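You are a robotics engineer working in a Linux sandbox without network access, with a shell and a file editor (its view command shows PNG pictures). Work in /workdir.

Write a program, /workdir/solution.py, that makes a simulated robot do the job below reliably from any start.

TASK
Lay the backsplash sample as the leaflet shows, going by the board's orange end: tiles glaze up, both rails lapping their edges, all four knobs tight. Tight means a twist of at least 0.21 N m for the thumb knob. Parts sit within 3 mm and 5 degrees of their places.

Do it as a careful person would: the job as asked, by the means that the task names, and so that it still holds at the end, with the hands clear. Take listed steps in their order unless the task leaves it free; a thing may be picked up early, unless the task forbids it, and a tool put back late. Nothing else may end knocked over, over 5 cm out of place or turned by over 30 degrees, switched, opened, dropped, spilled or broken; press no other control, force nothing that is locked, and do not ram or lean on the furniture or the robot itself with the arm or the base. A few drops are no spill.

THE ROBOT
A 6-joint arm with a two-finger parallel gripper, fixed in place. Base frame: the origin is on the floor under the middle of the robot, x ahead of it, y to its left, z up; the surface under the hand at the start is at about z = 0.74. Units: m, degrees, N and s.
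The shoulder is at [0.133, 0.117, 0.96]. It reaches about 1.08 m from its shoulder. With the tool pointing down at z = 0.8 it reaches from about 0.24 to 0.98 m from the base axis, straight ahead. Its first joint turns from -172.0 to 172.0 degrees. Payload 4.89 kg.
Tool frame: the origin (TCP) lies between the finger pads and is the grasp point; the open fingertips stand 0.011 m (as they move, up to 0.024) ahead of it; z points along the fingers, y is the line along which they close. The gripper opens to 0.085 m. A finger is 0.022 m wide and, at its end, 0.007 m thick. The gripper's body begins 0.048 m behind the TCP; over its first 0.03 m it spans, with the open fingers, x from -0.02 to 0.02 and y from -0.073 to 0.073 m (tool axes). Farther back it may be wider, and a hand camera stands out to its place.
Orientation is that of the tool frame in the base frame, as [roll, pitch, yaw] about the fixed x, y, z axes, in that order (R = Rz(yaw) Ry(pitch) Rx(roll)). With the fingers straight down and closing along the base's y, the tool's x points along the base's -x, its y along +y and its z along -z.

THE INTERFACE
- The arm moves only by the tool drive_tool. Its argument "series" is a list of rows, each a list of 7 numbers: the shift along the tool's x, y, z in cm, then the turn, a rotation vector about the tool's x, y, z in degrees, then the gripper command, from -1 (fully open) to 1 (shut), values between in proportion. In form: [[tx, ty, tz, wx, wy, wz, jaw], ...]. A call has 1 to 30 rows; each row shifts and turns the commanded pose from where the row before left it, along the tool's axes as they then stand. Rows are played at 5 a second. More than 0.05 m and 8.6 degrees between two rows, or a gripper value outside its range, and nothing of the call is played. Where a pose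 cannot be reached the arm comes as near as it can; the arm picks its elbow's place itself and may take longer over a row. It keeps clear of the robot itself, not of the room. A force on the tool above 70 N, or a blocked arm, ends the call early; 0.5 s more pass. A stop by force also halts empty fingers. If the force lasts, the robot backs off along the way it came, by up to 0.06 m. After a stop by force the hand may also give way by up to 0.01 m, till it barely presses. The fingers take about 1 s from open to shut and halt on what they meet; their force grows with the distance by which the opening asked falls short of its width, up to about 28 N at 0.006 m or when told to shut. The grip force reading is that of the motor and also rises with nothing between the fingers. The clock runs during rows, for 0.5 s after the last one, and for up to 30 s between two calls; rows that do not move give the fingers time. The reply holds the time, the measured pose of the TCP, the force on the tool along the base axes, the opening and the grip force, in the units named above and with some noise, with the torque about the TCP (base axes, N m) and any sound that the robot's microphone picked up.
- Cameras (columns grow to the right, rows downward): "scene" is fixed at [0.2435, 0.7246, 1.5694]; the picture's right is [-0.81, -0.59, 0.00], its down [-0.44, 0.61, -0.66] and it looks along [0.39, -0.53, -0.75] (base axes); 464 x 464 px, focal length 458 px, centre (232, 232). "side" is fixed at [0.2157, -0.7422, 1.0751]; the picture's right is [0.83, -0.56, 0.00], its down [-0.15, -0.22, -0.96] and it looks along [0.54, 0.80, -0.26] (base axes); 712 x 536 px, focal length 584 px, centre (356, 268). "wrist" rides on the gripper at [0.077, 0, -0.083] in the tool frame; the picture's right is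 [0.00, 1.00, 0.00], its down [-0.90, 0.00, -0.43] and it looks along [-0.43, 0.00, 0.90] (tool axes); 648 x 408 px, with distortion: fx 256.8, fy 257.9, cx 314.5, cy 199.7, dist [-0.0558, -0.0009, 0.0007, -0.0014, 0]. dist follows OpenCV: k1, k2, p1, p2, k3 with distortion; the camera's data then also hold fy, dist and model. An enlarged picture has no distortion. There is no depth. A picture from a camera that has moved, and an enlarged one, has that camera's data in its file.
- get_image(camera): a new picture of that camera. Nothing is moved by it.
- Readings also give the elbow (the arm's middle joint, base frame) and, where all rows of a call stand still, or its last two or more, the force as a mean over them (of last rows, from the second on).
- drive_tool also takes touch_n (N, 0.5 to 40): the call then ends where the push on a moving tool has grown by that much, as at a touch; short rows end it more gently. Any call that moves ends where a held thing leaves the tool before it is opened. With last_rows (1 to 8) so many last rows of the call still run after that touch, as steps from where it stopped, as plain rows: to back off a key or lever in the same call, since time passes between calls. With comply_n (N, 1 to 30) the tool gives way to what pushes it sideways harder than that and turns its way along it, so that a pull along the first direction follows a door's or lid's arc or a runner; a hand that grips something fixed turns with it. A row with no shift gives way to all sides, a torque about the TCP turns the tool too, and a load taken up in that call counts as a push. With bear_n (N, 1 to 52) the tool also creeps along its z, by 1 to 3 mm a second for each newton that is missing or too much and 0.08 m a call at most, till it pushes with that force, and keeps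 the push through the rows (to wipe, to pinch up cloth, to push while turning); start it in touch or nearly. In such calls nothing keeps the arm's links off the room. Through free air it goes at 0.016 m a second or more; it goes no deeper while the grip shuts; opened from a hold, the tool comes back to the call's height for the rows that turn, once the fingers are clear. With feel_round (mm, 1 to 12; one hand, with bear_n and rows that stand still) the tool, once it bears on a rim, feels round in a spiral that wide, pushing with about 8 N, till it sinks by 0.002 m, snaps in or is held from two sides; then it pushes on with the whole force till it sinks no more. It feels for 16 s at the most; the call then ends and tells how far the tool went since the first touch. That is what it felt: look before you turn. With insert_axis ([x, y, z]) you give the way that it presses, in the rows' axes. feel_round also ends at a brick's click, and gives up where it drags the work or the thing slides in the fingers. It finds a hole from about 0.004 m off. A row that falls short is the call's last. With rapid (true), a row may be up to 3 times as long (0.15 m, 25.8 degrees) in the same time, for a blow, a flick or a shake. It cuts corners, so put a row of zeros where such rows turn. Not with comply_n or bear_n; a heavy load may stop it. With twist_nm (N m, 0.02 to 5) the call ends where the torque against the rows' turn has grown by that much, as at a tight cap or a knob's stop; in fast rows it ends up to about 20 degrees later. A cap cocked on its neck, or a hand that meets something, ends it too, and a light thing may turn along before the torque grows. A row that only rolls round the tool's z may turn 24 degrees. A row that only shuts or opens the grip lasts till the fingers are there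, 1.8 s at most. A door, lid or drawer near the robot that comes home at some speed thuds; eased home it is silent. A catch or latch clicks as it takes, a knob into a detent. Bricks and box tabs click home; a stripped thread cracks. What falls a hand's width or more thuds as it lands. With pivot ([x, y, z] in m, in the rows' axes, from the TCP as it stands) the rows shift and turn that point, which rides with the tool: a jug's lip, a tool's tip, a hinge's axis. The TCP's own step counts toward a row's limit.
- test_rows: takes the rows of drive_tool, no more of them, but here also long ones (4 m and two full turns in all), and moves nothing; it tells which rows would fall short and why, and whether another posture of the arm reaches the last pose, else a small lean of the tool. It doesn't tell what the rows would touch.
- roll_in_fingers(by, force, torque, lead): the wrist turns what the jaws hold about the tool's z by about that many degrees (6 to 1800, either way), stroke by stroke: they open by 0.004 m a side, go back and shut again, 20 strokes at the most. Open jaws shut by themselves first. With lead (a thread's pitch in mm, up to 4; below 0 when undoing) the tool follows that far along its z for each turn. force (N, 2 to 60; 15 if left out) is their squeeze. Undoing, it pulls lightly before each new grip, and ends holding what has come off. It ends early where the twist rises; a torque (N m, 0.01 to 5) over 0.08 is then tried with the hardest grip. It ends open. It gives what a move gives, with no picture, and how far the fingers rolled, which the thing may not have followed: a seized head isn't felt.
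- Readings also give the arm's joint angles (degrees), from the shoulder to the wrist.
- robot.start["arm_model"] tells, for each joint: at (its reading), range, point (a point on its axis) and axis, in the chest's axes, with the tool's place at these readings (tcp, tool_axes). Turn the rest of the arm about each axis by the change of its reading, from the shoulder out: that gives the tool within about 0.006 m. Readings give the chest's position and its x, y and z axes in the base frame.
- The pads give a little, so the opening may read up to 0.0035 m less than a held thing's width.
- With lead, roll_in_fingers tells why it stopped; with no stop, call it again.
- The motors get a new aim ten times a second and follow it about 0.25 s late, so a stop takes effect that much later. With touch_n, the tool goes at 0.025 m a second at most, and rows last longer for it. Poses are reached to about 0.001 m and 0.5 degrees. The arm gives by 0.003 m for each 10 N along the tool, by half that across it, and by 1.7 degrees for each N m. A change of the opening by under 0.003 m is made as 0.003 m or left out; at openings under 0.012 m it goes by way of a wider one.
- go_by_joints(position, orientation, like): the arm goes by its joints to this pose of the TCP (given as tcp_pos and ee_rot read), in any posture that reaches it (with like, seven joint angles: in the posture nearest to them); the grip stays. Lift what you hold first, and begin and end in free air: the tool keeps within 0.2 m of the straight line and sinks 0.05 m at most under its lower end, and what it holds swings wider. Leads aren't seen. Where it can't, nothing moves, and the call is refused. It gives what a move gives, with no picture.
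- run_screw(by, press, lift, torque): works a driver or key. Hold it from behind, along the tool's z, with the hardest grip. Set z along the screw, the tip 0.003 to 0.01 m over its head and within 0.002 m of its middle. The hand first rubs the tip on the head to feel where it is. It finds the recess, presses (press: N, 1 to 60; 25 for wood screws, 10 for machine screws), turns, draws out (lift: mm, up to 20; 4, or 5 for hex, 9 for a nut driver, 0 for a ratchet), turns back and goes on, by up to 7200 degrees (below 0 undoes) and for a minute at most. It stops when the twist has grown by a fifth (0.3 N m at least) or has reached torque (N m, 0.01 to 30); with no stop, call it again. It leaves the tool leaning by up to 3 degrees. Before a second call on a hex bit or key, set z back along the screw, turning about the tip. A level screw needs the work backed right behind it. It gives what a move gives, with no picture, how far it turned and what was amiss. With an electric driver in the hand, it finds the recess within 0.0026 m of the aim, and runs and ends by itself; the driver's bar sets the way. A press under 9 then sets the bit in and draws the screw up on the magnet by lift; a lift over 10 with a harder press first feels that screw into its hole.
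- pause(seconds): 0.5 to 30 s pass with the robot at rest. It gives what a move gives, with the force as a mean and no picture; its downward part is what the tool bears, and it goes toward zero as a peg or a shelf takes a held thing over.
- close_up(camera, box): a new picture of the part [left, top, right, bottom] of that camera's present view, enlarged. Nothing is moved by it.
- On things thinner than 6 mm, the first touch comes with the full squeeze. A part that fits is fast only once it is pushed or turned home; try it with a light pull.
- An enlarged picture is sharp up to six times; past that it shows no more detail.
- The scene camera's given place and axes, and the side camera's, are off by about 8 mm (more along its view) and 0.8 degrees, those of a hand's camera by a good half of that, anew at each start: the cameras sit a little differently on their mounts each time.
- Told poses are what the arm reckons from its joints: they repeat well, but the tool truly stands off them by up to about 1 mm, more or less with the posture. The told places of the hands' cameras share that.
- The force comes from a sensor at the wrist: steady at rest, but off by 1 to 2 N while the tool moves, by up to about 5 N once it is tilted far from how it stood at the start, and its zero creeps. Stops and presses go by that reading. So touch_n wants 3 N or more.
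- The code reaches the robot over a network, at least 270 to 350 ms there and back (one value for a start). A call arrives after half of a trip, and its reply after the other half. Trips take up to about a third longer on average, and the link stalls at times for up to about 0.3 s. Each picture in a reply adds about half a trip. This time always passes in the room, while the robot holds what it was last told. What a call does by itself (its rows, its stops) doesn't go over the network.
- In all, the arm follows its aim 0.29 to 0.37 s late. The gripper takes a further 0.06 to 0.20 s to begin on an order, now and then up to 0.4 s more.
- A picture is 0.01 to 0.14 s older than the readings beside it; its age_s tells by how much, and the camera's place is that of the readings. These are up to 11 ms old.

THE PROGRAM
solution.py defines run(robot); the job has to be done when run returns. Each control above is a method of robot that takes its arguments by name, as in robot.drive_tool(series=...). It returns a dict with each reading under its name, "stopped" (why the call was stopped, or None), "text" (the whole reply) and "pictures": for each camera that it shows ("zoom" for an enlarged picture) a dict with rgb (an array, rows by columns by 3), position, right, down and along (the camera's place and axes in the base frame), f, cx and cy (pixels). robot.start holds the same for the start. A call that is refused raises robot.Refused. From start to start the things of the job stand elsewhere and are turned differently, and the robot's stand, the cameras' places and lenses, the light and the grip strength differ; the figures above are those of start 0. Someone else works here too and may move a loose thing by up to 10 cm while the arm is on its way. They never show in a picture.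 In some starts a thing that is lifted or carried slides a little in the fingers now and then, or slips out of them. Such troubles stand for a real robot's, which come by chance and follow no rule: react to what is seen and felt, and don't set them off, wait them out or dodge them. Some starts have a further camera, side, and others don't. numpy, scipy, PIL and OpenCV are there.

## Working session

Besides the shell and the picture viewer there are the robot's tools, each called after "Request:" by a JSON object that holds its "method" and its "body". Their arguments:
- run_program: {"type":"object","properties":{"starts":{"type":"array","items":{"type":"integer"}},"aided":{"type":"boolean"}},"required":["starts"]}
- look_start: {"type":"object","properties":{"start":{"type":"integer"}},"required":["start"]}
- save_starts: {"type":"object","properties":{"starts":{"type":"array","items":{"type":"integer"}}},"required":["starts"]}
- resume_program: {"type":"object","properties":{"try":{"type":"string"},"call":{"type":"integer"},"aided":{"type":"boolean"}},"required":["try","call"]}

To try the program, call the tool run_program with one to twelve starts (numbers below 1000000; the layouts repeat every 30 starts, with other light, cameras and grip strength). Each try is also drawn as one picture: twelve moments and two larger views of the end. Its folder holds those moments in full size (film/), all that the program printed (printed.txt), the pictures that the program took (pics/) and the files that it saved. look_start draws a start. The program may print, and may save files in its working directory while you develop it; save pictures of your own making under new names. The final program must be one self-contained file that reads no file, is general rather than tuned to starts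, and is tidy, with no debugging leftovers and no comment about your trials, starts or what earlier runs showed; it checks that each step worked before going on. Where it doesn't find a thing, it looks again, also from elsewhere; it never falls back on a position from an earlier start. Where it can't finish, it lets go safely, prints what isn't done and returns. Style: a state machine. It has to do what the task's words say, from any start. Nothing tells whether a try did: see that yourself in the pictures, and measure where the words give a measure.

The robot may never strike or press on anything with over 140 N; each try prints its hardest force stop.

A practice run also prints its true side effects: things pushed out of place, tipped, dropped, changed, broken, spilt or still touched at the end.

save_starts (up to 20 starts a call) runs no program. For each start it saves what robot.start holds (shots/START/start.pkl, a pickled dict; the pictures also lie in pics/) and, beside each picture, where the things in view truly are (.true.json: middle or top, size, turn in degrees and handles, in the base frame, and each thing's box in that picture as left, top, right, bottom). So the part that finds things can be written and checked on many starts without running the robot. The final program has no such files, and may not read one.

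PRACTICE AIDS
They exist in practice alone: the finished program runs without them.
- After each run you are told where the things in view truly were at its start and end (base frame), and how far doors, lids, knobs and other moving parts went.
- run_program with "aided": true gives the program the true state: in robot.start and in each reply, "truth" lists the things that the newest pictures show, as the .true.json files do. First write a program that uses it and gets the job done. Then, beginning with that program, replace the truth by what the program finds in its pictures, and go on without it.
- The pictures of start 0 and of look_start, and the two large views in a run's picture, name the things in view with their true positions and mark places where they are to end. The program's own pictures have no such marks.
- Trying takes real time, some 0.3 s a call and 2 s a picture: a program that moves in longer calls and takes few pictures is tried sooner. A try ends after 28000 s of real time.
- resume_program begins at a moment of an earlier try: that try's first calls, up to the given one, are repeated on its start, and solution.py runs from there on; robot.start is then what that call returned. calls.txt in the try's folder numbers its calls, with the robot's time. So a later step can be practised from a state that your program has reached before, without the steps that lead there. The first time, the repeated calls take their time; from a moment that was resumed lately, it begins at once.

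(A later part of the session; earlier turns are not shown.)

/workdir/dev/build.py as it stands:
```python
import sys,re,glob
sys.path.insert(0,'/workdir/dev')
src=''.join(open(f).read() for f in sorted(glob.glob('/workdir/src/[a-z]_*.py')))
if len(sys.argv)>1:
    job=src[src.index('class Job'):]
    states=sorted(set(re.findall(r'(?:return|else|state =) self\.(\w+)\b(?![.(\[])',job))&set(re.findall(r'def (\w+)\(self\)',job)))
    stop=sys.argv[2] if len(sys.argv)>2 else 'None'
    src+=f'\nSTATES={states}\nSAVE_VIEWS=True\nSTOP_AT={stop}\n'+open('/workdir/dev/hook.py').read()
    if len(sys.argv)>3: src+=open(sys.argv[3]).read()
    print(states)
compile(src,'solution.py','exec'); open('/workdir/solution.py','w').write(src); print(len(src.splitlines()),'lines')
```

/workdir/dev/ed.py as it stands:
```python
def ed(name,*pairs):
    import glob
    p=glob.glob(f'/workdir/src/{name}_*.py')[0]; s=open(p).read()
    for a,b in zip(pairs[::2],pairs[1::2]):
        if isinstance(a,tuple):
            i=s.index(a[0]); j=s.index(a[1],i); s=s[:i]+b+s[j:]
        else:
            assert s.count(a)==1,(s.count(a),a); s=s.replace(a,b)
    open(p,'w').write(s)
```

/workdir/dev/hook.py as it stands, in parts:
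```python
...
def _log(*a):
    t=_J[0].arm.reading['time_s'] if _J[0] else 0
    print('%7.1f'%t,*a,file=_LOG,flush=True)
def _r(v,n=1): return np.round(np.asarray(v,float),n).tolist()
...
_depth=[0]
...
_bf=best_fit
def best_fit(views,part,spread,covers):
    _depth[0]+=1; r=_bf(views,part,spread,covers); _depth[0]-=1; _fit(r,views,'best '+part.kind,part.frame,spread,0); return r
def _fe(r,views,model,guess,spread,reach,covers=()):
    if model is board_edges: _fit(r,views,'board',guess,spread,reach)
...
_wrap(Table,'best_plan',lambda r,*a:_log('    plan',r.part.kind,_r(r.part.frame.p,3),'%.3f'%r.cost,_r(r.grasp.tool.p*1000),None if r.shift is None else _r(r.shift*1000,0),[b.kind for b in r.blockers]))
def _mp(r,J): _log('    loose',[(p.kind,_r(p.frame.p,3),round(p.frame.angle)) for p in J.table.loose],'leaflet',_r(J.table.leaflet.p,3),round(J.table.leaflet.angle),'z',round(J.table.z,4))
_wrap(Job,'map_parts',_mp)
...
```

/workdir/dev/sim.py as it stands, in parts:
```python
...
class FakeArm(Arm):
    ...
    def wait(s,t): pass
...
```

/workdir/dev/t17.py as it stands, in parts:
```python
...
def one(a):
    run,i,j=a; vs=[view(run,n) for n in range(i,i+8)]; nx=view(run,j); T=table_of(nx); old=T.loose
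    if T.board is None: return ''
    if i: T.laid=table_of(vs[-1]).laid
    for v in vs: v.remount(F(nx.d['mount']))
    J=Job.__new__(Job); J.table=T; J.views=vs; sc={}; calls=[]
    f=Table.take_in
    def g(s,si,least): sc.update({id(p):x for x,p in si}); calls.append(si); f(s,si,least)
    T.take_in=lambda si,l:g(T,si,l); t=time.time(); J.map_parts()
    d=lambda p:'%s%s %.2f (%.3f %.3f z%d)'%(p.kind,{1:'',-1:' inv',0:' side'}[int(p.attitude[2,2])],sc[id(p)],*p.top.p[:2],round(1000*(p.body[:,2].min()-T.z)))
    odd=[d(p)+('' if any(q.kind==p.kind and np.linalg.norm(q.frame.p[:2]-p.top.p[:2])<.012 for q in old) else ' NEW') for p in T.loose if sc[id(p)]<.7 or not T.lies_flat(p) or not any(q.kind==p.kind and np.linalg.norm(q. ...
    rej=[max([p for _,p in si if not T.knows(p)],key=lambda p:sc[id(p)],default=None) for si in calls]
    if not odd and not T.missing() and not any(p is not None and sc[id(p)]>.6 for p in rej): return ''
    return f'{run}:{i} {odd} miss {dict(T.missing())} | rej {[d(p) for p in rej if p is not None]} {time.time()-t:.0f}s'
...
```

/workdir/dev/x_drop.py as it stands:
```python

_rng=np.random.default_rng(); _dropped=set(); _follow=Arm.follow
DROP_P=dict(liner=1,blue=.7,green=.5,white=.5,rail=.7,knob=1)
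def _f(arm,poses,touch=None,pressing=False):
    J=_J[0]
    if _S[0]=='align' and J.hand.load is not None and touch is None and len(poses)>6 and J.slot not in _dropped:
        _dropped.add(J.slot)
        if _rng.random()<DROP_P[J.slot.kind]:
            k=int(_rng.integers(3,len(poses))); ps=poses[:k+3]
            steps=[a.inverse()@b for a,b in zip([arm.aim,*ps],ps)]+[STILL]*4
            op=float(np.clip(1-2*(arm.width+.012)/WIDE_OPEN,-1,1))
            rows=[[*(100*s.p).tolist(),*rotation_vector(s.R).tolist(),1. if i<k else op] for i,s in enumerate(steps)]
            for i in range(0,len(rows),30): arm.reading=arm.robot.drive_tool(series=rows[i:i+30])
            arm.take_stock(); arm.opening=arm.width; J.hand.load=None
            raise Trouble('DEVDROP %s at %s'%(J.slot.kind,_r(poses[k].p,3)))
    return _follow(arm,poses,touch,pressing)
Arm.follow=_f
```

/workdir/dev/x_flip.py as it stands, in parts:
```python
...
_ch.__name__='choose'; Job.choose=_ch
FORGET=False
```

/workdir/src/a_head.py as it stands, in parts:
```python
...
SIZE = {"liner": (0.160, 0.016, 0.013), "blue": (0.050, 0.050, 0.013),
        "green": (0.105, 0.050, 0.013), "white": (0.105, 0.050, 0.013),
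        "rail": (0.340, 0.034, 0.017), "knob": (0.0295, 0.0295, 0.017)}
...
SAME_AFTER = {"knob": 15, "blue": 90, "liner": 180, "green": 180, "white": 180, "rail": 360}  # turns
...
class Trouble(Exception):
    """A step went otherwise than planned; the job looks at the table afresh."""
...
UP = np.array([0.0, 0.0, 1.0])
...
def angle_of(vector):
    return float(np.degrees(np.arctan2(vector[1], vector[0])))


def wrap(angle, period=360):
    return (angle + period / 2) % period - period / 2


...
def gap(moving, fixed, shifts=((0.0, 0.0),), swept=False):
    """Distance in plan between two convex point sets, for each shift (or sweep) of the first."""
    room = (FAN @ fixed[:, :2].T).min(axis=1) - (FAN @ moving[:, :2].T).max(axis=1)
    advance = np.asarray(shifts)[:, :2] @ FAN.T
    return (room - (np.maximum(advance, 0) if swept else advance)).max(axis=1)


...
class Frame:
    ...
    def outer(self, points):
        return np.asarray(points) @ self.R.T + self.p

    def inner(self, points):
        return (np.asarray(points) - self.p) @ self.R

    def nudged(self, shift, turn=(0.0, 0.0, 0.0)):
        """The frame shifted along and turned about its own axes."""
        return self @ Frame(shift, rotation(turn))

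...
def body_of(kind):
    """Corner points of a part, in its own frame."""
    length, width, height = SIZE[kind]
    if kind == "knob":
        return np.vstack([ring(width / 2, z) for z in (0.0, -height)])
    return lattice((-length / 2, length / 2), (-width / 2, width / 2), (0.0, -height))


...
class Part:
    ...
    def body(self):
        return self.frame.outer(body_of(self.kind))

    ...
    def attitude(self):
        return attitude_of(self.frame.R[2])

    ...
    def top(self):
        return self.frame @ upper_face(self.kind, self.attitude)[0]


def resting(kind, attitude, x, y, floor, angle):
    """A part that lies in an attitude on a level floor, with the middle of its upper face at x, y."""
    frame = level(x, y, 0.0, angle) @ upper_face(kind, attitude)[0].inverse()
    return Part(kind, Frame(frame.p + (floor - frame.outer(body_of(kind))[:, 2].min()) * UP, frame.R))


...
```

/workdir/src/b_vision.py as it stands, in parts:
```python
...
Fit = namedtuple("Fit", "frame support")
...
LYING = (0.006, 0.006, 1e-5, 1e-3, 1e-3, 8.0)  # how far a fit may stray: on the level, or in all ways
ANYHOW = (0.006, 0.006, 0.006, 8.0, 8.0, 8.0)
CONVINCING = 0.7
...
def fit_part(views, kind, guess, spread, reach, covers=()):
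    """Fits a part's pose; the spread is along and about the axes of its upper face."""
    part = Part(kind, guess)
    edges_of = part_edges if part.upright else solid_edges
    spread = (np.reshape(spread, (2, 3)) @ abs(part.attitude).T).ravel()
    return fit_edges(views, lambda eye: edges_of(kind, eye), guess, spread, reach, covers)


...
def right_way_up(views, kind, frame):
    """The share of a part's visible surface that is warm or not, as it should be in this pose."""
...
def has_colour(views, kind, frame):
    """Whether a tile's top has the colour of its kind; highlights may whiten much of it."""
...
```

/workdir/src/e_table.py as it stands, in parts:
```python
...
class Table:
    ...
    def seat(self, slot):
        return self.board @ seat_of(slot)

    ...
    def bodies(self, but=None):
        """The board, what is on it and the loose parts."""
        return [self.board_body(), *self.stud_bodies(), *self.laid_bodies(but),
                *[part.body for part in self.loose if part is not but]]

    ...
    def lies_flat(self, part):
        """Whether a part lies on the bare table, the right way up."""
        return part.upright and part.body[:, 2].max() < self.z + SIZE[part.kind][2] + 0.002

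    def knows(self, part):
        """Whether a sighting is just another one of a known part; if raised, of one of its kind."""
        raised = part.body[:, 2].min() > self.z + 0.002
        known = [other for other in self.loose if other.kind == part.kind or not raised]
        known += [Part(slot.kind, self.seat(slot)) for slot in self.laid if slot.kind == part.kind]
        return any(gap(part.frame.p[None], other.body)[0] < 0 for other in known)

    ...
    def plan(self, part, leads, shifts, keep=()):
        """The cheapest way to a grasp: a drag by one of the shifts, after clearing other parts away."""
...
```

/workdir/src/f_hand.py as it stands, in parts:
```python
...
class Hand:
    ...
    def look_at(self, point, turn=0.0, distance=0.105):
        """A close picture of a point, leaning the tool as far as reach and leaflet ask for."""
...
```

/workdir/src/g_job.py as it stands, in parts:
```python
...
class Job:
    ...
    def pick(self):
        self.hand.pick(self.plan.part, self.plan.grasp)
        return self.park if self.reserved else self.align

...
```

```bash
cd /workdir && cat > /tmp/e4.py <<'E'
import sys; sys.path.insert(0,'/workdir/dev')
from ed import ed
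ed('e',
('    def take_in(self','        for score, part in sorted(rated'),
'''    def doubt(self, part):
        """What speaks against a sighting: that the like has misled here before, or that black parts are near."""
        place, black = part.top.p, [slot for slot in self.laid if slot.kind in ("liner", "knob")]
        by_black = part.kind == "knob" and any(
            gap(place[None], self.seat(slot).outer(body_of(slot.kind)))[0] < 0.015 for slot in black)
        return (0.15 * sum(np.linalg.norm((place - spot)[:2]) < 0.015 for spot in self.misled) + 0.2 * by_black
                + 0.03 * (not part.upright) + 0.04 * (not self.lies_flat(part)))

    def take_in(self, sightings, least):
        """Takes the best sightings for the missing parts."""
        rated = [(score - self.doubt(part), part) for score, part in sightings]
''',
'(score - 0.03 * (attitude[2, 2] < 1), resting(','(score, resting(')
ed('b',
('    return max((Fit(fit.frame, fit.support * right_way_up','def has_colour'),
'''    best = max((Fit(fit.frame, fit.support * right_way_up(views, kind, fit.frame)) for fit in fits
                if fit.frame.outer(body_of(kind))[:, 2].min() > table_z - 0.004),
               key=lambda fit: fit.support, default=Fit(part.frame, 0.0))
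    return Fit(refined(views, Part(kind, best.frame), table_z), best.support)


def refined(views, part, table_z):
    """A closer fit of a part's pose; one that is all but at rest on the table is set on it."""
    kind = part.kind
    if kind == "knob":
        part = Part(kind, part.frame.nudged(np.zeros(3), angle_of(part.frame.R[2]) * UP))
    part = Part(kind, fit_part(views, kind, part.frame, ANYHOW, 0.002).frame)
    at_rest = resting(kind, part.attitude, *part.top.p[:2], table_z, part.top.angle)
    if abs(part.body - at_rest.body)[:, 2].max() < 0.0035:
        return fit_part(views, kind, at_rest.frame, LYING, 0.003).frame
    return part.frame


''')
ed('g',
('        views = [self.hand.look_at(part.frame.outer([end','        part.frame, part.measured = fit.frame'),
'''        views = [self.hand.look_at(part.top.outer([end, 0.0, 0.0])) for end in ends]
        fit, least = None, CONVINCING
        if table.lies_flat(part) and part.kind not in self.upset:
            fit = best_fit(views, part, table.bodies(part)[1:])
        if fit is None or fit.support < least:
            views += [self.hand.look_at(part.top.p, turn) for turn in (-70, 70)]
            fit, least = search_pose(views, part, table.z), PLAUSIBLE
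        if fit.support < least or not has_colour(views, part.kind, fit.frame):
            table.misled.append(part.top.p)
            if table.lies_flat(part) or part.kind == self.slot.kind:
                raise Trouble(f"the {part.kind} part isn't where it was seen")
            table.loose.remove(part)
            return self.choose
''',
'best_fit(views, Part(slot.kind, seat), LYING, self.covers','best_fit(views, Part(slot.kind, seat), self.covers',
'''                self.mapped, self.reviewed = False, 0
''','''                self.mapped, self.reviewed, self.doubts = False, 0, []
''',
'''        if self.reviewed != len(table.laid) and (not due or due[0].kind == "rail"):
''','''        tidy = all(table.lies_flat(part) for part in table.loose)
        if tidy and self.reviewed != len(table.laid) and (not due or due[0].kind == "rail"):
''',
'''    def pick(self):
        self.hand.pick(self.plan.part, self.plan.grasp)
''','''    def pick(self):
        self.hand.pick(self.plan.part, self.plan.grasp)
''',
'''        self.arm.wait(1.0)
''','''        self.arm.wait(1.0)
        if self.hand.load is not None or self.arm.opening == 0 and self.arm.width > 0.003:
            self.upset.add(self.plan.part.kind)
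''')
ed('b','def best_fit(views, part, spread, covers):','def best_fit(views, part, covers):',
'turn * UP), spread, reach, covers)\n','turn * UP), LYING, reach, covers)\n',
'fit.frame, spread, 0.003, covers)','fit.frame, LYING, 0.003, covers)',
'that start from several turns of a roughly known part','that start from several turns of a roughly known part that lies flat',
'CONVINCING = 0.7','CONVINCING, PLAUSIBLE = 0.7, 0.55')
E
python /tmp/e4.py; sed -i 's/def best_fit(views,part,spread,covers):/def best_fit(views,part,covers):/; s/r=_bf(views,part,spread,covers)/r=_bf(views,part,covers)/; s/part.frame,spread,0); return r/part.frame,None,0); return r/' dev/hook.py
python - <<'E'
s=open('/workdir/dev/hook.py').read()
s=s.replace("def _fe(","""_sp=search_pose
def search_pose(views,part,z):
    _depth[0]+=1; r=_sp(views,part,z); _depth[0]-=1; p=Part(part.kind,r.frame)
    _log('    search',part.kind,'v',[v.n for v in views],'sup %.2f'%r.support,'from',_r(part.top.p,3),round(part.top.angle),'to',_r(p.top.p,4),'%.1f'%p.top.angle,'up',_r(p.frame.R[2],2),'low %.1f'%(1000*(p.body[:,2].min()-z))); return r
def _fe(""")
s=s.replace("(p.kind,_r(p.frame.p,3),round(p.frame.angle))","(p.kind+('' if p.upright else '!'),_r(p.top.p,3),round(p.top.angle))")
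open('/workdir/dev/hook.py','w').write(s)
E
python dev/t15.py 016_start38:34,35,36:liner:0.554,0.246,-88 016_start38:37,38,39:knob:0.531,0.022,0 016_start38:40,41,42,43:rail:0.638,-0.053,179 016_start38:44,45,46:white:0.543,-0.113,3 & timeout 500 python dev/t17.py '015_start94,015_start100,016_start38' 0,15,26,34,72,155,170,208,333,353,366; wait
```

```text
15
015_start94:0 ['knob side 0.67 (0.650 0.018 z15) NEW'] miss {} | rej ['knob 0.59 (0.544 0.088 z0)', 'knob side 0.67 (0.546 0.090 z0)'] 10s
015_start94:15 ['liner 0.67 (0.690 0.074 z0)', 'knob side 0.67 (0.546 0.090 z0)'] miss {} | rej ['liner 0.49 (0.704 0.072 z0)', 'knob side 0.64 (0.700 0.138 z0)'] 10s
015_start94:34 ['knob side 0.65 (0.546 0.092 z0) NEW'] miss {} | rej ['knob side 0.66 (0.750 0.054 z23)'] 8s
015_start94:72 ['green 0.77 (0.824 0.048 z23)', 'knob side 0.67 (0.546 0.092 z0)'] miss {} | rej ['knob side 0.74 (0.752 0.060 z23)'] 8s
015_start94:155 ['knob side 0.72 (0.650 -0.074 z0) NEW', 'knob side 0.64 (0.544 0.096 z0)'] miss {} | rej ['knob side 0.74 (0.882 0.048 z23)'] 6s
015_start94:170 ['knob side 0.71 (0.650 -0.072 z0) NEW', 'knob side 0.66 (0.546 0.090 z0)'] miss {} | rej ['knob side 0.72 (0.752 0.056 z34)'] 7s
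015_start94:208 ['knob side 0.72 (0.652 -0.072 z0) NEW', 'knob side 0.66 (0.546 0.092 z0) NEW'] miss {} | rej ['knob side 0.75 (0.882 0.048 z23)'] 6s
015_start100:15 ['liner 0.76 (0.520 -0.024 z0) NEW'] miss {} | rej [] 3s
016_start38:34,35,36:liner:0.554,0.246,-88 0.81 colour 1.00 mid [553.4 244.9 745.2] up [ 0.   -0.26 -0.97] ang -90.1 low -3.5 7.3s
016_start38:37,38,39:knob:0.531,0.022,0 0.97 colour 1.00 mid [531.   16.2 755. ] up [ 1.  0. -0.] ang -178.4 low -0.0 4.8s
016_start38:40,41,42,43:rail:0.638,-0.053,179 0.99 colour 1.00 mid [636.4 -50.7 748.8] up [ 0.  0. -1.] ang 179.5 low -0.0 13.3s
016_start38:44,45,46:white:0.543,-0.113,3 0.95 colour 1.00 mid [ 539.9 -115.5  746.8] up [-0. -0. -1.] ang 0.2 low -0.0 6.2s
015_start100:333 ['knob 0.61 (0.608 -0.016 z0)'] miss {} | rej ['knob side 0.70 (0.790 -0.014 z48)'] 4s
015_start100:353 ['knob 0.79 (0.782 -0.112 z34) NEW'] miss {} | rej ['knob 0.59 (0.866 0.118 z0)', 'knob side 0.71 (0.802 -0.014 z34)'] 4s
015_start100:366 ['knob 0.79 (0.788 -0.116 z23)'] miss {} | rej ['knob 0.71 (0.796 -0.016 z34)'] 4s
016_start38:26 ['white inv 0.80 (0.540 -0.116 z0)', 'liner side 0.77 (0.552 0.246 z0)', 'knob side 0.71 (0.518 0.128 z0)', 'knob side 0.70 (0.528 0.018 z0)'] miss {} | rej ['liner side 0.72 (0.550 0.242 z15)'] 9s
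016_start38:34 ['green inv 0.80 (0.540 -0.116 z0) NEW', 'knob side 0.80 (0.530 0.018 z0)', 'rail side 0.79 (0.634 -0.040 z0)', 'knob side 0.79 (0.516 0.124 z0)', 'liner side 0.70 (0.550 0.242 z0)', 'white inv 0.66 (0.536 -0.112 z15)', 'white 0.51 (0.700 0.024 z23) NEW', 'blue inv 0.54 (0.560 -0.108 z15) NEW'] miss {'blue': 1, 'green': 2, 'white': 2} | rej ['rail side 0.66 (0.678 0.170 z23)'] 20s
```

View /tmp/m.png

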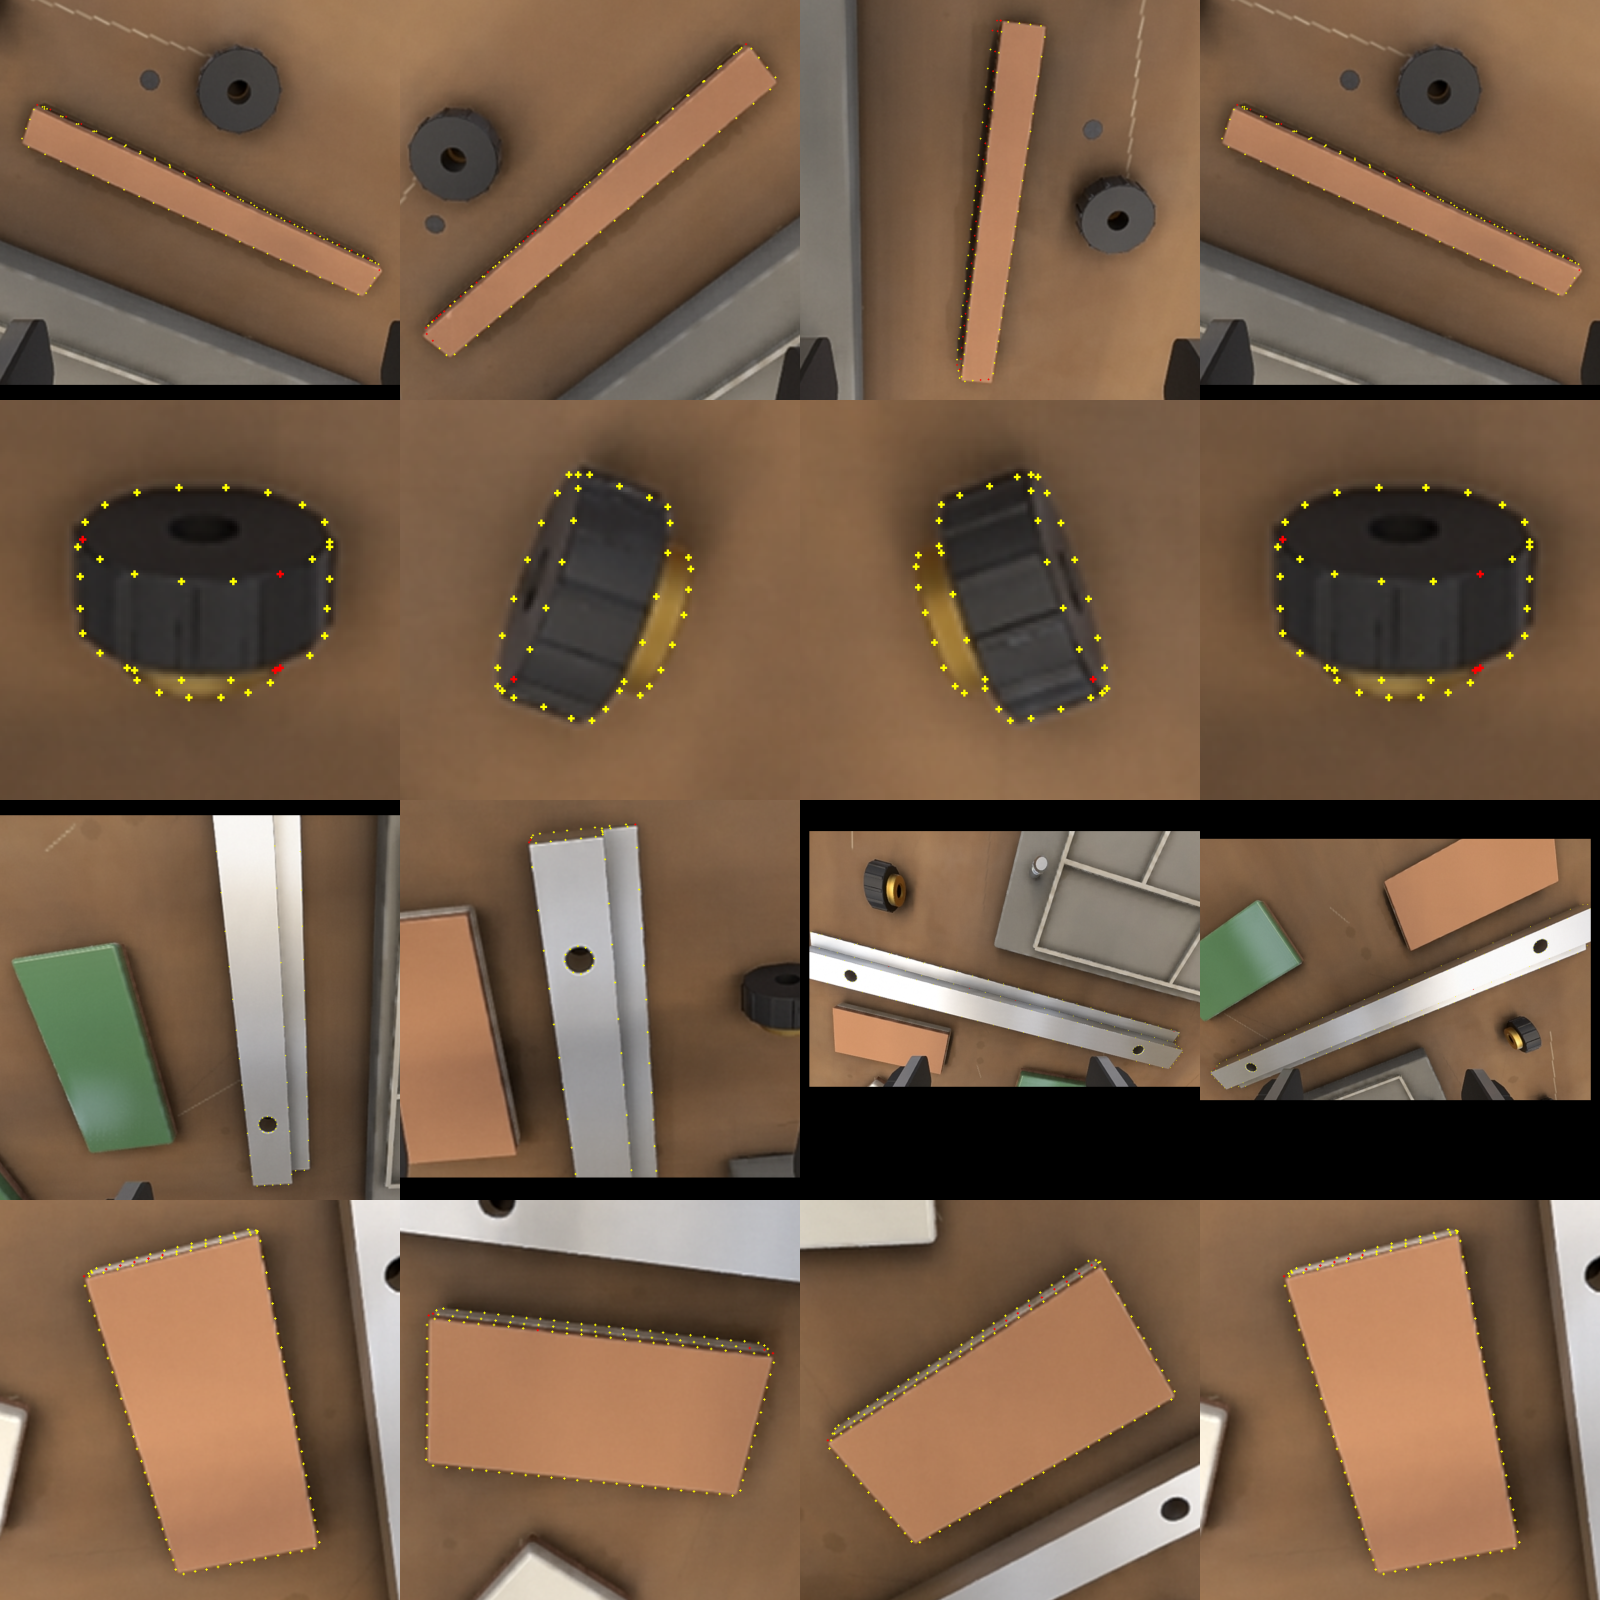

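```bash
cd /workdir && cat > /tmp/e5.py <<'E'
import sys; sys.path.insert(0,'/workdir/dev')
from ed import ed
ed('b',
('    part = Part(kind, fit_part(views, kind, part.frame, ANYHOW','\n\n\ndef has_colour'),
'''    free = fit_part(views, kind, part.frame, ANYHOW, 0.002)
    part = Part(kind, free.frame)
    at_rest = resting(kind, part.attitude, *part.top.p[:2], table_z, part.top.angle)
    flat = fit_part(views, kind, at_rest.frame, LYING, 0.003)
    sunk = part.top.p[2] - at_rest.top.p[2]
    return flat.frame if sunk < 0.002 or sunk < 0.005 and flat.support > free.support - 0.1 else free.frame'''.replace('sunk','raised'))
ed('e',
('    def knows(self','    def missing'),
'''    def knows(self, part):
        """Whether a sighting is just another one of a known part."""
        place, raised = part.top.p, part.body[:, 2].min() > self.z + 0.002
        for other in self.loose + [Part(slot.kind, self.seat(slot)) for slot in self.laid]:
            x, y, _ = abs(other.top.inner(place))
            alike = (other.kind == part.kind and x < max(0.023, SIZE[part.kind][0] / 4) and y < 0.023
                     and abs(wrap(part.top.angle - other.top.angle, min(180, SAME_AFTER[part.kind]))) < 20)
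            if other is not part and (alike or not raised and gap(place[None], other.body)[0] < 0):
                return True
        return False

''')
ed('g',
('        if fit.support < least or not has_colour','        for other in table.loose:\n            if other is not part and table.lies_flat'),
'''        sighted, counted_on = part.top.p, table.lies_flat(part) or part.kind == self.slot.kind
        part.frame, part.measured = fit.frame, True
        if fit.support < least or not has_colour(views, part.kind, fit.frame) or table.knows(part):
            table.misled.append(sighted)
            table.loose.remove(part)
            if counted_on:
                raise Trouble(f"the {part.kind} part isn't where it was seen")
            return self.choose
''')
E
python /tmp/e5.py; python dev/t15.py 016_start38:34,35,36:liner:0.554,0.246,-88 016_start38:37,38,39:knob:0.531,0.022,0  & timeout 500 python dev/t17.py '015_start94,015_start92' 0,15,105,184,222,295; wait; sed -i 's/^FORGET=False/FORGET=True/' dev/x_flip.py;  python dev/build.py dev None dev/x_drop.py
```

```text
8
015_start94:0 ['knob side 0.67 (0.650 0.018 z15) NEW'] miss {} | rej ['blue 0.88 (0.960 -0.316 z0)', 'knob side 0.67 (0.650 0.018 z15)'] 9s
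015_start94:15 ['liner 0.67 (0.690 0.074 z0)', 'knob side 0.67 (0.546 0.090 z0)'] miss {} | rej ['blue 0.88 (0.960 -0.316 z0)', 'knob side 0.67 (0.546 0.090 z0)'] 11s
016_start38:34,35,36:liner:0.554,0.246,-88 0.81 colour 1.00 mid [551.9 245.1 746.8] up [ 0.  0. -1.] ang -89.8 low -0.0 8.3s
016_start38:37,38,39:knob:0.531,0.022,0 0.97 colour 1.00 mid [531.   16.2 755. ] up [ 1.  0. -0.] ang -178.4 low -0.0 5.9s
015_start92:0 [] miss {} | rej ['blue 0.86 (0.944 -0.284 z0)'] 5s
015_start92:15 ['liner 0.53 (0.702 0.048 z0) NEW'] miss {} | rej ['blue 0.86 (0.940 -0.284 z0)', 'liner side 0.54 (0.698 0.116 z15)'] 12s
015_start92:105 ['green 0.77 (0.816 -0.044 z34)'] miss {} | rej ['white 0.84 (0.840 0.364 z0)', 'green 0.77 (0.816 -0.044 z34)'] 6s
015_start92:184 ['green 0.76 (0.756 0.032 z34)'] miss {} | rej ['white 0.86 (0.660 -0.400 z0)', 'green 0.76 (0.756 0.032 z34)'] 7s
015_start92:222 ['white 0.84 (0.820 0.032 z34)'] miss {} | rej ['white 0.85 (0.660 -0.404 z0)', 'white 0.84 (0.820 0.032 z34)'] 7s
015_start92:295 ['knob side 0.74 (0.584 0.202 z0) NEW', 'rail 0.69 (0.736 0.260 z15)', 'knob side 0.70 (0.750 0.032 z34) NEW'] miss {} | rej ['knob 0.77 (0.590 -0.084 z0)', 'knob side 0.74 (0.584 0.202 z0)'] 22s
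['align', 'calibrate', 'check', 'check_knob', 'choose', 'drag', 'find_board', 'finish', 'give_up', 'inspect', 'lower', 'make_plan', 'map_parts', 'measure_board', 'park', 'pick', 'pull_board', 'recover', 'review', 'survey', 'thread', 'turn_knob']
1944 lines
```

```bash
cd /workdir && cat > /tmp/e6.py <<'E'
import sys; sys.path.insert(0,'/workdir/dev')
from ed import ed
ed('e',
'''0.03 * (not part.upright) + 0.04 * (not self.lies_flat(part)))''','''0.05 * (not part.upright) + 0.05 * self.is_raised(part))''',
'''        place, raised = part.top.p, part.body[:, 2].min() > self.z + 0.002
''','''        place, raised = part.top.p, self.is_raised(part)
''',
'''    def knows(self''','''    def is_raised(self, part):
        return part.body[:, 2].min() > self.z + 0.002

    def knows(self''')
E
python /tmp/e6.py; sed -i 's/; J.hand.load=None$//' dev/x_drop.py; sed -i 's/rej=\[max(\[p for _,p in si if not T.knows(p)\]/rej=[max([p for _,p in si if not T.knows(p) and p not in T.loose]/' dev/t17.py; python dev/build.py dev "lambda J: J.troubles[J.slot]>=6" dev/x_drop.py | tail -1
```

```text
1947 lines
```

Request:
{"method": "run_program", "body": {"starts": [104,105,106,107,110,113]}}

```text
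start 104: the program ran to its end; ended at 3356 s after 1320 calls; force stops 0; side effects: none; picture: runs/017_start104/film.png
truly, at the start (base frame, m): tile sample board middle [0.726, -0.004, 0.764], turned -93.0 degrees; black liner tile middle [0.534, -0.009, 0.746], turned 13.0 degrees; blue square tile middle [0.955, 0.282, 0.746], turned 61.0 degrees; green long tile middle [0.52, 0.336, 0.746], turned -136.0 degrees; green long tile middle [0.58, 0.478, 0.746], turned -74.0 degrees; white long tile middle [0.666, 0.314, 0.746], turned -11.0 degrees; white long tile middle [0.774, 0.482, 0.746], turned 42.0 degrees; blue square tile middle [0.748, -0.4, 0.746], turned 153.0 degrees; white long tile middle [0.53, -0.332, 0.746], turned 11.0 degrees; white long tile middle [0.504, -0.485, 0.746], turned 121.0 degrees; green long tile middle [0.696, -0.325, 0.746], turned -2.0 degrees; green long tile middle [0.679, -0.516, 0.746], turned -121.0 degrees; edge rail middle [0.68, 0.241, 0.748], turned -179.0 degrees; edge rail middle [0.631, -0.26, 0.748], turned 2.0 degrees; thumb knob middle [0.493, 0.188, 0.748], turned -93.0 degrees; thumb knob middle [0.539, 0.131, 0.748], turned -61.0 degrees
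truly, at the end (base frame, m): tile sample board middle [0.726, -0.004, 0.764], turned -93.0 degrees; black liner tile middle [0.725, -0.014, 0.766], turned 87.0 degrees; blue square tile middle [0.721, -0.107, 0.766], turned -3.0 degrees; green long tile middle [0.787, 0.104, 0.766], turned 86.0 degrees; green long tile middle [0.75, -0.053, 0.766], turned 176.0 degrees; white long tile middle [0.667, -0.077, 0.766], turned 87.0 degrees; white long tile middle [0.755, 0.022, 0.766], turned -2.0 degrees; blue square tile middle [0.73, 0.079, 0.766], turned 177.0 degrees; white long tile middle [0.774, -0.137, 0.766], turned 87.0 degrees; white long tile middle [0.705, 0.135, 0.766], turned 177.0 degrees; green long tile middle [0.673, 0.054, 0.766], turned 87.0 degrees; green long tile middle [0.689, -0.16, 0.766], turned -3.0 degrees; edge rail middle [0.633, -0.009, 0.768], turned -93.0 degrees; edge rail middle [0.817, -0.018, 0.768], turned 87.0 degrees; thumb knob middle [0.747, 0.058, 0.781], turned -116.0 degrees; thumb knob middle [0.635, 0.121, 0.785], turned -66.0 degrees
align: DEVDROP liner at [0.534, -0.008, 0.819]
align: DEVDROP blue at [0.729, 0.079, 0.823]
align: DEVDROP blue at [0.784, 0.015, 0.823]
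align: DEVDROP green at [0.528, 0.344, 0.823]
inspect: the green part isn't where it was seen
align: DEVDROP green at [0.709, 0.074, 0.822]
align: DEVDROP green at [0.682, -0.394, 0.822]
align: DEVDROP white at [0.771, -0.112, 0.823]
inspect: the white part isn't where it was seen
align: DEVDROP rail at [0.673, 0.198, 0.828]
align: DEVDROP rail at [0.636, -0.013, 0.829]
align: DEVDROP knob at [0.538, 0.131, 0.826]
align: DEVDROP knob at [0.59, -0.062, 0.832]
align: DEVDROP knob at [0.757, 0.065, 0.832]
pick: the knob part is no longer in its place
pick: the knob part is no longer in its place
pick: the knob part is no longer in its place
pick: the knob part is no longer in its place
pick: the knob part is no longer in its place
dev stop

start 105: the program ran to its end; ended at 3124 s after 1273 calls; force stops 0; side effects: none; picture: runs/017_start105/film.png
truly, at the start (base frame, m): tile sample board middle [0.759, 0.156, 0.764], turned -97.0 degrees; black liner tile middle [0.59, 0.164, 0.746], turned 3.0 degrees; blue square tile middle [0.887, 0.5, 0.746], turned -92.0 degrees; green long tile middle [0.591, 0.486, 0.746], turned -16.0 degrees; green long tile middle [0.613, 0.639, 0.746], turned 169.0 degrees; white long tile middle [0.732, 0.468, 0.746], turned 9.0 degrees; white long tile middle [0.744, 0.58, 0.746], turned 160.0 degrees; blue square tile middle [0.942, -0.146, 0.746], turned -43.0 degrees; white long tile middle [0.586, -0.204, 0.746], turned 9.0 degrees; white long tile middle [0.567, -0.378, 0.746], turned -85.0 degrees; green long tile middle [0.735, -0.175, 0.746], turned -6.0 degrees; green long tile middle [0.725, -0.334, 0.746], turned 115.0 degrees; edge rail middle [0.705, 0.394, 0.748], turned 180.0 degrees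; edge rail middle [0.692, -0.094, 0.748], turned 4.0 degrees; thumb knob middle [0.515, 0.324, 0.748], turned 100.0 degrees; thumb knob middle [0.54, 0.181, 0.748], turned 158.0 degrees
truly, at the end (base frame, m): tile sample board middle [0.759, 0.156, 0.764], turned -97.0 degrees; black liner tile middle [0.757, 0.146, 0.766], turned -97.0 degrees; blue square tile middle [0.746, 0.054, 0.766], turned -97.0 degrees; green long tile middle [0.712, 0.002, 0.766], turned -7.0 degrees; green long tile middle [0.78, 0.105, 0.766], turned 173.0 degrees; white long tile middle [0.789, 0.18, 0.766], turned -7.0 degrees; white long tile middle [0.695, 0.087, 0.766], turned -97.0 degrees; blue square tile middle [0.768, 0.239, 0.766], turned -7.0 degrees; white long tile middle [0.747, 0.297, 0.766], turned -7.0 degrees; white long tile middle [0.798, 0.019, 0.766], turned 83.0 degrees; green long tile middle [0.827, 0.26, 0.766], turned -97.0 degrees; green long tile middle [0.71, 0.218, 0.766], turned -97.0 degrees; edge rail middle [0.849, 0.136, 0.768], turned 83.0 degrees; edge rail middle [0.666, 0.156, 0.768], turned -97.0 degrees; thumb knob middle [0.646, 0.028, 0.785], turned -134.0 degrees; thumb knob middle [0.54, 0.181, 0.748], turned 158.0 degrees
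align: DEVDROP liner at [0.589, 0.164, 0.826]
align: DEVDROP blue at [0.796, 0.307, 0.823]
align: stopped in row 6: the held thing left the tool; the commanded pose is now the measured one
align: DEVDROP green at [0.741, 0.183, 0.823]
park: stopped in row 12: the held thing left the tool; the commanded pose is now the measured one
align: DEVDROP white at [0.597, -0.169, 0.823]
align: DEVDROP rail at [0.835, 0.086, 0.829]
align: DEVDROP rail at [0.697, 0.1, 0.909]
align: DEVDROP knob at [0.632, 0.21, 0.827]
align: DEVDROP knob at [0.618, 0.085, 0.833]
align: DEVDROP knob at [0.68, 0.207, 0.832]
pick: the knob part is no longer in its place
pick: the knob part is no longer in its place
pick: the knob part is no longer in its place
pick: the knob part is no longer in its place
pick: the knob part is no longer in its place
dev stop

start 106: the program ran to its end; ended at 1671 s after 635 calls; force stops 0; side effects: none; picture: runs/017_start106/film.png
truly, at the start (base frame, m): tile sample board middle [0.665, 0.094, 0.764], turned -90.0 degrees; black liner tile middle [0.477, 0.108, 0.746], turned -3.0 degrees; blue square tile middle [0.869, 0.445, 0.746], turned -52.0 degrees; green long tile middle [0.554, 0.442, 0.746], turned -11.0 degrees; green long tile middle [0.58, 0.56, 0.746], turned 149.0 degrees; white long tile middle [0.715, 0.44, 0.746], turned 1.0 degrees; white long tile middle [0.768, 0.564, 0.746], turned 72.0 degrees; blue square tile middle [0.934, -0.186, 0.746], turned -156.0 degrees; white long tile middle [0.537, -0.244, 0.746], turned 1.0 degrees; white long tile middle [0.621, -0.458, 0.746], turned 80.0 degrees; green long tile middle [0.758, -0.266, 0.746], turned -9.0 degrees; green long tile middle [0.783, -0.414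, 0.746], turned -51.0 degrees; edge rail middle [0.642, 0.347, 0.748], turned 179.0 degrees; edge rail middle [0.641, -0.159, 0.748], turned 2.0 degrees; thumb knob middle [0.498, 0.281, 0.748], turned 101.0 degrees; thumb knob middle [0.479, 0.227, 0.748], turned -103.0 degrees
truly, at the end (base frame, m): tile sample board middle [0.665, 0.094, 0.764], turned -90.0 degrees; black liner tile middle [0.664, 0.084, 0.766], turned -90.0 degrees; blue square tile middle [0.666, -0.009, 0.766], turned -90.0 degrees; green long tile middle [0.693, 0.046, 0.766], turned 0.0 degrees; green long tile middle [0.601, 0.351, 0.763], turned 157.0 degrees; white long tile middle [0.715, 0.44, 0.746], turned 1.0 degrees; white long tile middle [0.768, 0.564, 0.746], turned 72.0 degrees; blue square tile middle [0.665, 0.177, 0.766], turned 180.0 degrees; white long tile middle [0.537, -0.244, 0.746], turned 1.0 degrees; white long tile middle [0.621, -0.458, 0.746], turned 80.0 degrees; green long tile middle [0.719, 0.205, 0.766], turned -90.0 degrees; green long tile middle [0.61, 0.149, 0.766], turned 90.0 degrees; edge rail middle [0.642, 0.347, 0.748], turned 179.0 degrees; edge rail middle [0.641, -0.159, 0.748], turned 2.0 degrees; thumb knob middle [0.498, 0.281, 0.748], turned 101.0 degrees; thumb knob middle [0.479, 0.227, 0.748], turned -103.0 degrees
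align: DEVDROP liner at [0.665, 0.084, 0.826]
align: DEVDROP blue at [0.814, -0.024, 0.823]
align: DEVDROP blue at [0.793, 0.294, 0.823]
pick: the blue part isn't in the fingers as it should be
survey: stopped in row 4: the held thing left the tool; the commanded pose is now the measured one
align: DEVDROP green at [0.672, -0.051, 0.823]
align: DEVDROP green at [0.602, 0.332, 0.823]
drag: the rail part isn't felt in its place
drag: the rail part isn't felt in its place
drag: the rail part isn't felt in its place
drag: the rail part isn't felt in its place
pick: the rail part isn't in the fingers as it should be
dev stop

start 107: the program ran to its end; ended at 3276 s after 1345 calls; force stops 0; side effects: none; picture: runs/017_start107/film.png
truly, at the start (base frame, m): tile sample board middle [0.698, 0.21, 0.764], turned -93.0 degrees; black liner tile middle [0.513, 0.153, 0.746], turned 9.0 degrees; blue square tile middle [0.909, 0.516, 0.746], turned 105.0 degrees; green long tile middle [0.53, 0.559, 0.746], turned -90.0 degrees; green long tile middle [0.585, 0.694, 0.746], turned 172.0 degrees; white long tile middle [0.703, 0.527, 0.746], turned -6.0 degrees; white long tile middle [0.808, 0.661, 0.746], turned -121.0 degrees; blue square tile middle [0.796, -0.136, 0.746], turned 100.0 degrees; white long tile middle [0.554, -0.137, 0.746], turned -178.0 degrees; white long tile middle [0.511, -0.289, 0.746], turned 28.0 degrees; green long tile middle [0.693, -0.113, 0.746], turned -3.0 degrees; green long tile middle [0.751, -0.312, 0.746], turned 55.0 degrees; edge rail middle [0.645, 0.453, 0.748], turned 180.0 degrees; edge rail middle [0.655, -0.044, 0.748], turned 0.0 degrees; thumb knob middle [0.52, 0.389, 0.748], turned 142.0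 degrees; thumb knob middle [0.487, 0.273, 0.748], turned 66.0 degrees
truly, at the end (base frame, m): tile sample board middle [0.698, 0.21, 0.764], turned -93.0 degrees; black liner tile middle [0.698, 0.2, 0.766], turned 87.0 degrees; blue square tile middle [0.692, 0.108, 0.766], turned 87.0 degrees; green long tile middle [0.645, 0.267, 0.766], turned -93.0 degrees; green long tile middle [0.722, 0.16, 0.766], turned 177.0 degrees; white long tile middle [0.677, 0.349, 0.766], turned -2.0 degrees; white long tile middle [0.639, 0.137, 0.766], turned -93.0 degrees; blue square tile middle [0.702, 0.292, 0.766], turned 87.0 degrees; white long tile middle [0.726, 0.237, 0.766], turned 177.0 degrees; white long tile middle [0.746, 0.076, 0.766], turned 87.0 degrees; green long tile middle [0.759, 0.317, 0.766], turned -93.0 degrees; green long tile middle [0.662, 0.054, 0.766], turned -2.0 degrees; edge rail middle [0.605, 0.204, 0.768], turned -93.0 degrees; edge rail middle [0.789, 0.194, 0.768], turned 87.0 degrees; thumb knob middle [0.606, 0.334, 0.785], turned 115.0 degrees; thumb knob middle [0.574, 0.265, 0.748], turned -126.0 degrees
align: DEVDROP liner at [0.546, 0.161, 0.826]
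align: the liner part has slid in the fingers
align: DEVDROP blue at [0.715, 0.233, 0.824]
drag: the blue part isn't felt in its place
align: DEVDROP blue at [0.71, 0.189, 0.823]
align: stopped in row 7: the held thing left the tool; the commanded pose is now the measured one
align: stopped in row 6: the held thing left the tool; the commanded pose is now the measured one
align: DEVDROP white at [0.603, -0.149, 0.823]
align: DEVDROP white at [0.655, 0.195, 0.823]
align: DEVDROP rail at [0.787, 0.155, 0.829]
align: DEVDROP rail at [0.603, 0.176, 0.83]
align: DEVDROP knob at [0.607, 0.334, 0.827]
align: DEVDROP knob at [0.489, 0.024, 0.833]
pick: the knob part isn't in the fingers as it should be
make_plan: no way shows to get at the knob part
inspect: the knob part isn't where it was seen
inspect: the knob part isn't where it was seen
inspect: the knob part isn't where it was seen
dev stop

start 110: the program ran to its end; ended at 2899 s after 1225 calls; force stops 0; side effects: none; picture: runs/017_start110/film.png
truly, at the start (base frame, m): tile sample board middle [0.719, 0.044, 0.764], turned -84.0 degrees; black liner tile middle [0.539, 0.0, 0.746], turned 166.0 degrees; blue square tile middle [0.892, 0.446, 0.746], turned 141.0 degrees; green long tile middle [0.551, 0.393, 0.746], turned -15.0 degrees; green long tile middle [0.559, 0.534, 0.746], turned -107.0 degrees; white long tile middle [0.706, 0.392, 0.746], turned -10.0 degrees; white long tile middle [0.692, 0.504, 0.746], turned -157.0 degrees; blue square tile middle [0.889, -0.309, 0.746], turned -64.0 degrees; white long tile middle [0.549, -0.316, 0.746], turned 26.0 degrees; white long tile middle [0.628, -0.473, 0.746], turned -13.0 degrees; green long tile middle [0.769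, -0.285, 0.746], turned -5.0 degrees; green long tile middle [0.685, -0.356, 0.746], turned 0.0 degrees; edge rail middle [0.667, 0.299, 0.748], turned 175.0 degrees; edge rail middle [0.642, -0.203, 0.748], turned -2.0 degrees; thumb knob middle [0.482, 0.232, 0.748], turned 168.0 degrees; thumb knob middle [0.513, 0.175, 0.748], turned -70.0 degrees
truly, at the end (base frame, m): tile sample board middle [0.719, 0.044, 0.764], turned -84.0 degrees; black liner tile middle [0.719, 0.035, 0.766], turned -84.0 degrees; blue square tile middle [0.731, -0.058, 0.766], turned 97.0 degrees; green long tile middle [0.751, -0.001, 0.766], turned 6.0 degrees; green long tile middle [0.709, -0.116, 0.766], turned 7.0 degrees; white long tile middle [0.676, 0.178, 0.766], turned 7.0 degrees; white long tile middle [0.788, -0.08, 0.766], turned -84.0 degrees; blue square tile middle [0.71, 0.127, 0.766], turned 7.0 degrees; white long tile middle [0.743, 0.075, 0.766], turned 6.0 degrees; white long tile middle [0.671, -0.266, 0.746], turned 5.0 degrees; green long tile middle [0.761, 0.16, 0.766], turned -83.0 degrees; green long tile middle [0.657, 0.093, 0.766], turned 96.0 degrees; edge rail middle [0.667, 0.298, 0.748], turned 174.0 degrees; edge rail middle [0.642, -0.201, 0.748], turned -2.0 degrees; thumb knob middle [0.482, 0.232, 0.748], turned 168.0 degrees; thumb knob middle [0.513, 0.175, 0.748], turned -70.0 degrees
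align: DEVDROP liner at [0.693, 0.029, 0.826]
align: the liner part has slid in the fingers
align: stopped in row 7: the held thing left the tool; the commanded pose is now the measured one
inspect: the liner part isn't where it was seen
align: DEVDROP blue at [0.888, -0.31, 0.824]
align: stopped in row 11: the held thing left the tool; the commanded pose is now the measured one
align: stopped in row 5: the held thing left the tool; the commanded pose is now the measured one
align: DEVDROP green at [0.614, 0.29, 0.822]
align: DEVDROP green at [0.646, 0.207, 0.823]
park: stopped in row 6: the held thing left the tool; the commanded pose is now the measured one
align: DEVDROP green at [0.695, -0.056, 0.823]
align: stopped in row 11: the held thing left the tool; the commanded pose is now the measured one
align: stopped in row 19: the held thing left the tool; the commanded pose is now the measured one
inspect: the white part isn't where it was seen
inspect: the white part isn't where it was seen
inspect: the white part isn't where it was seen
align: DEVDROP white at [0.698, 0.361, 0.823]
align: DEVDROP white at [0.729, 0.309, 0.823]
make_plan: no white part shows
make_plan: no white part shows
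make_plan: no white part shows
make_plan: no white part shows
make_plan: no white part shows
make_plan: no white part shows
dev stop

start 113: the program ran to its end; ended at 4142 s after 1611 calls; force stops 0; side effects: none; picture: runs/017_start113/film.png
truly, at the start (base frame, m): tile sample board middle [0.719, 0.061, 0.764], turned -91.0 degrees; black liner tile middle [0.572, -0.039, 0.746], turned -180.0 degrees; blue square tile middle [0.895, 0.372, 0.746], turned -125.0 degrees; green long tile middle [0.552, 0.369, 0.746], turned 10.0 degrees; green long tile middle [0.494, 0.558, 0.746], turned -63.0 degrees; white long tile middle [0.707, 0.374, 0.746], turned 12.0 degrees; white long tile middle [0.533, 0.449, 0.746], turned -3.0 degrees; blue square tile middle [0.817, -0.357, 0.746], turned 5.0 degrees; white long tile middle [0.522, -0.264, 0.746], turned -4.0 degrees; white long tile middle [0.56, -0.368, 0.746], turned 153.0 degrees; green long tile middle [0.704, -0.295, 0.746], turned -71.0 degrees; green long tile middle [0.708, -0.45, 0.746], turned 173.0 degrees; edge rail middle [0.655, 0.294, 0.748], turned 180.0 degrees; edge rail middle [0.655, -0.194, 0.748], turned 0.0 degrees; thumb knob middle [0.541, 0.201, 0.748], turned -82.0 degrees; thumb knob middle [0.505, 0.087, 0.748], turned 172.0 degrees
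truly, at the end (base frame, m): tile sample board middle [0.719, 0.061, 0.764], turned -91.0 degrees; black liner tile middle [0.718, 0.051, 0.766], turned 89.0 degrees; blue square tile middle [0.716, -0.042, 0.766], turned 179.0 degrees; green long tile middle [0.688, -0.096, 0.766], turned 180.0 degrees; green long tile middle [0.745, 0.013, 0.766], turned 179.0 degrees; white long tile middle [0.746, 0.089, 0.766], turned -2.0 degrees; white long tile middle [0.771, -0.07, 0.766], turned 89.0 degrees; blue square tile middle [0.72, 0.144, 0.766], turned -1.0 degrees; white long tile middle [0.663, -0.014, 0.766], turned 89.0 degrees; white long tile middle [0.693, 0.199, 0.766], turned 179.0 degrees; green long tile middle [0.665, 0.117, 0.766], turned 89.0 degrees; green long tile middle [0.776, 0.17, 0.766], turned 89.0 degrees; edge rail middle [0.626, 0.053, 0.768], turned -91.0 degrees; edge rail middle [0.811, 0.05, 0.768], turned 89.0 degrees; thumb knob middle [0.669, 0.07, 0.781], turned -95.0 degrees; thumb knob middle [0.623, 0.183, 0.785], turned 160.0 degrees
pick: the liner part is no longer in its place
align: DEVDROP liner at [0.627, 0.036, 0.825]
align: the green part has slid in the fingers
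align: DEVDROP green at [0.509, 0.525, 0.822]
align: DEVDROP green at [0.732, 0.004, 0.822]
align: the green part has slid in the fingers
align: DEVDROP white at [0.601, -0.265, 0.822]
align: DEVDROP white at [0.68, 0.014, 0.822]
align: DEVDROP white at [0.561, -0.24, 0.822]
align: DEVDROP white at [0.609, -0.119, 0.822]
align: DEVDROP rail at [0.639, -0.169, 0.828]
align: DEVDROP rail at [0.618, 0.189, 0.828]
align: DEVDROP knob at [0.563, 0.006, 0.826]
align: DEVDROP knob at [0.585, -0.028, 0.831]
align: DEVDROP knob at [0.599, 0.018, 0.831]
align: DEVDROP knob at [0.685, 0.051, 0.832]
pick: the knob part is no longer in its place
pick: the knob part is no longer in its place
inspect: the knob part isn't where it was seen
pick: the knob part is no longer in its place
pick: the knob part is no longer in its place
dev stop
```

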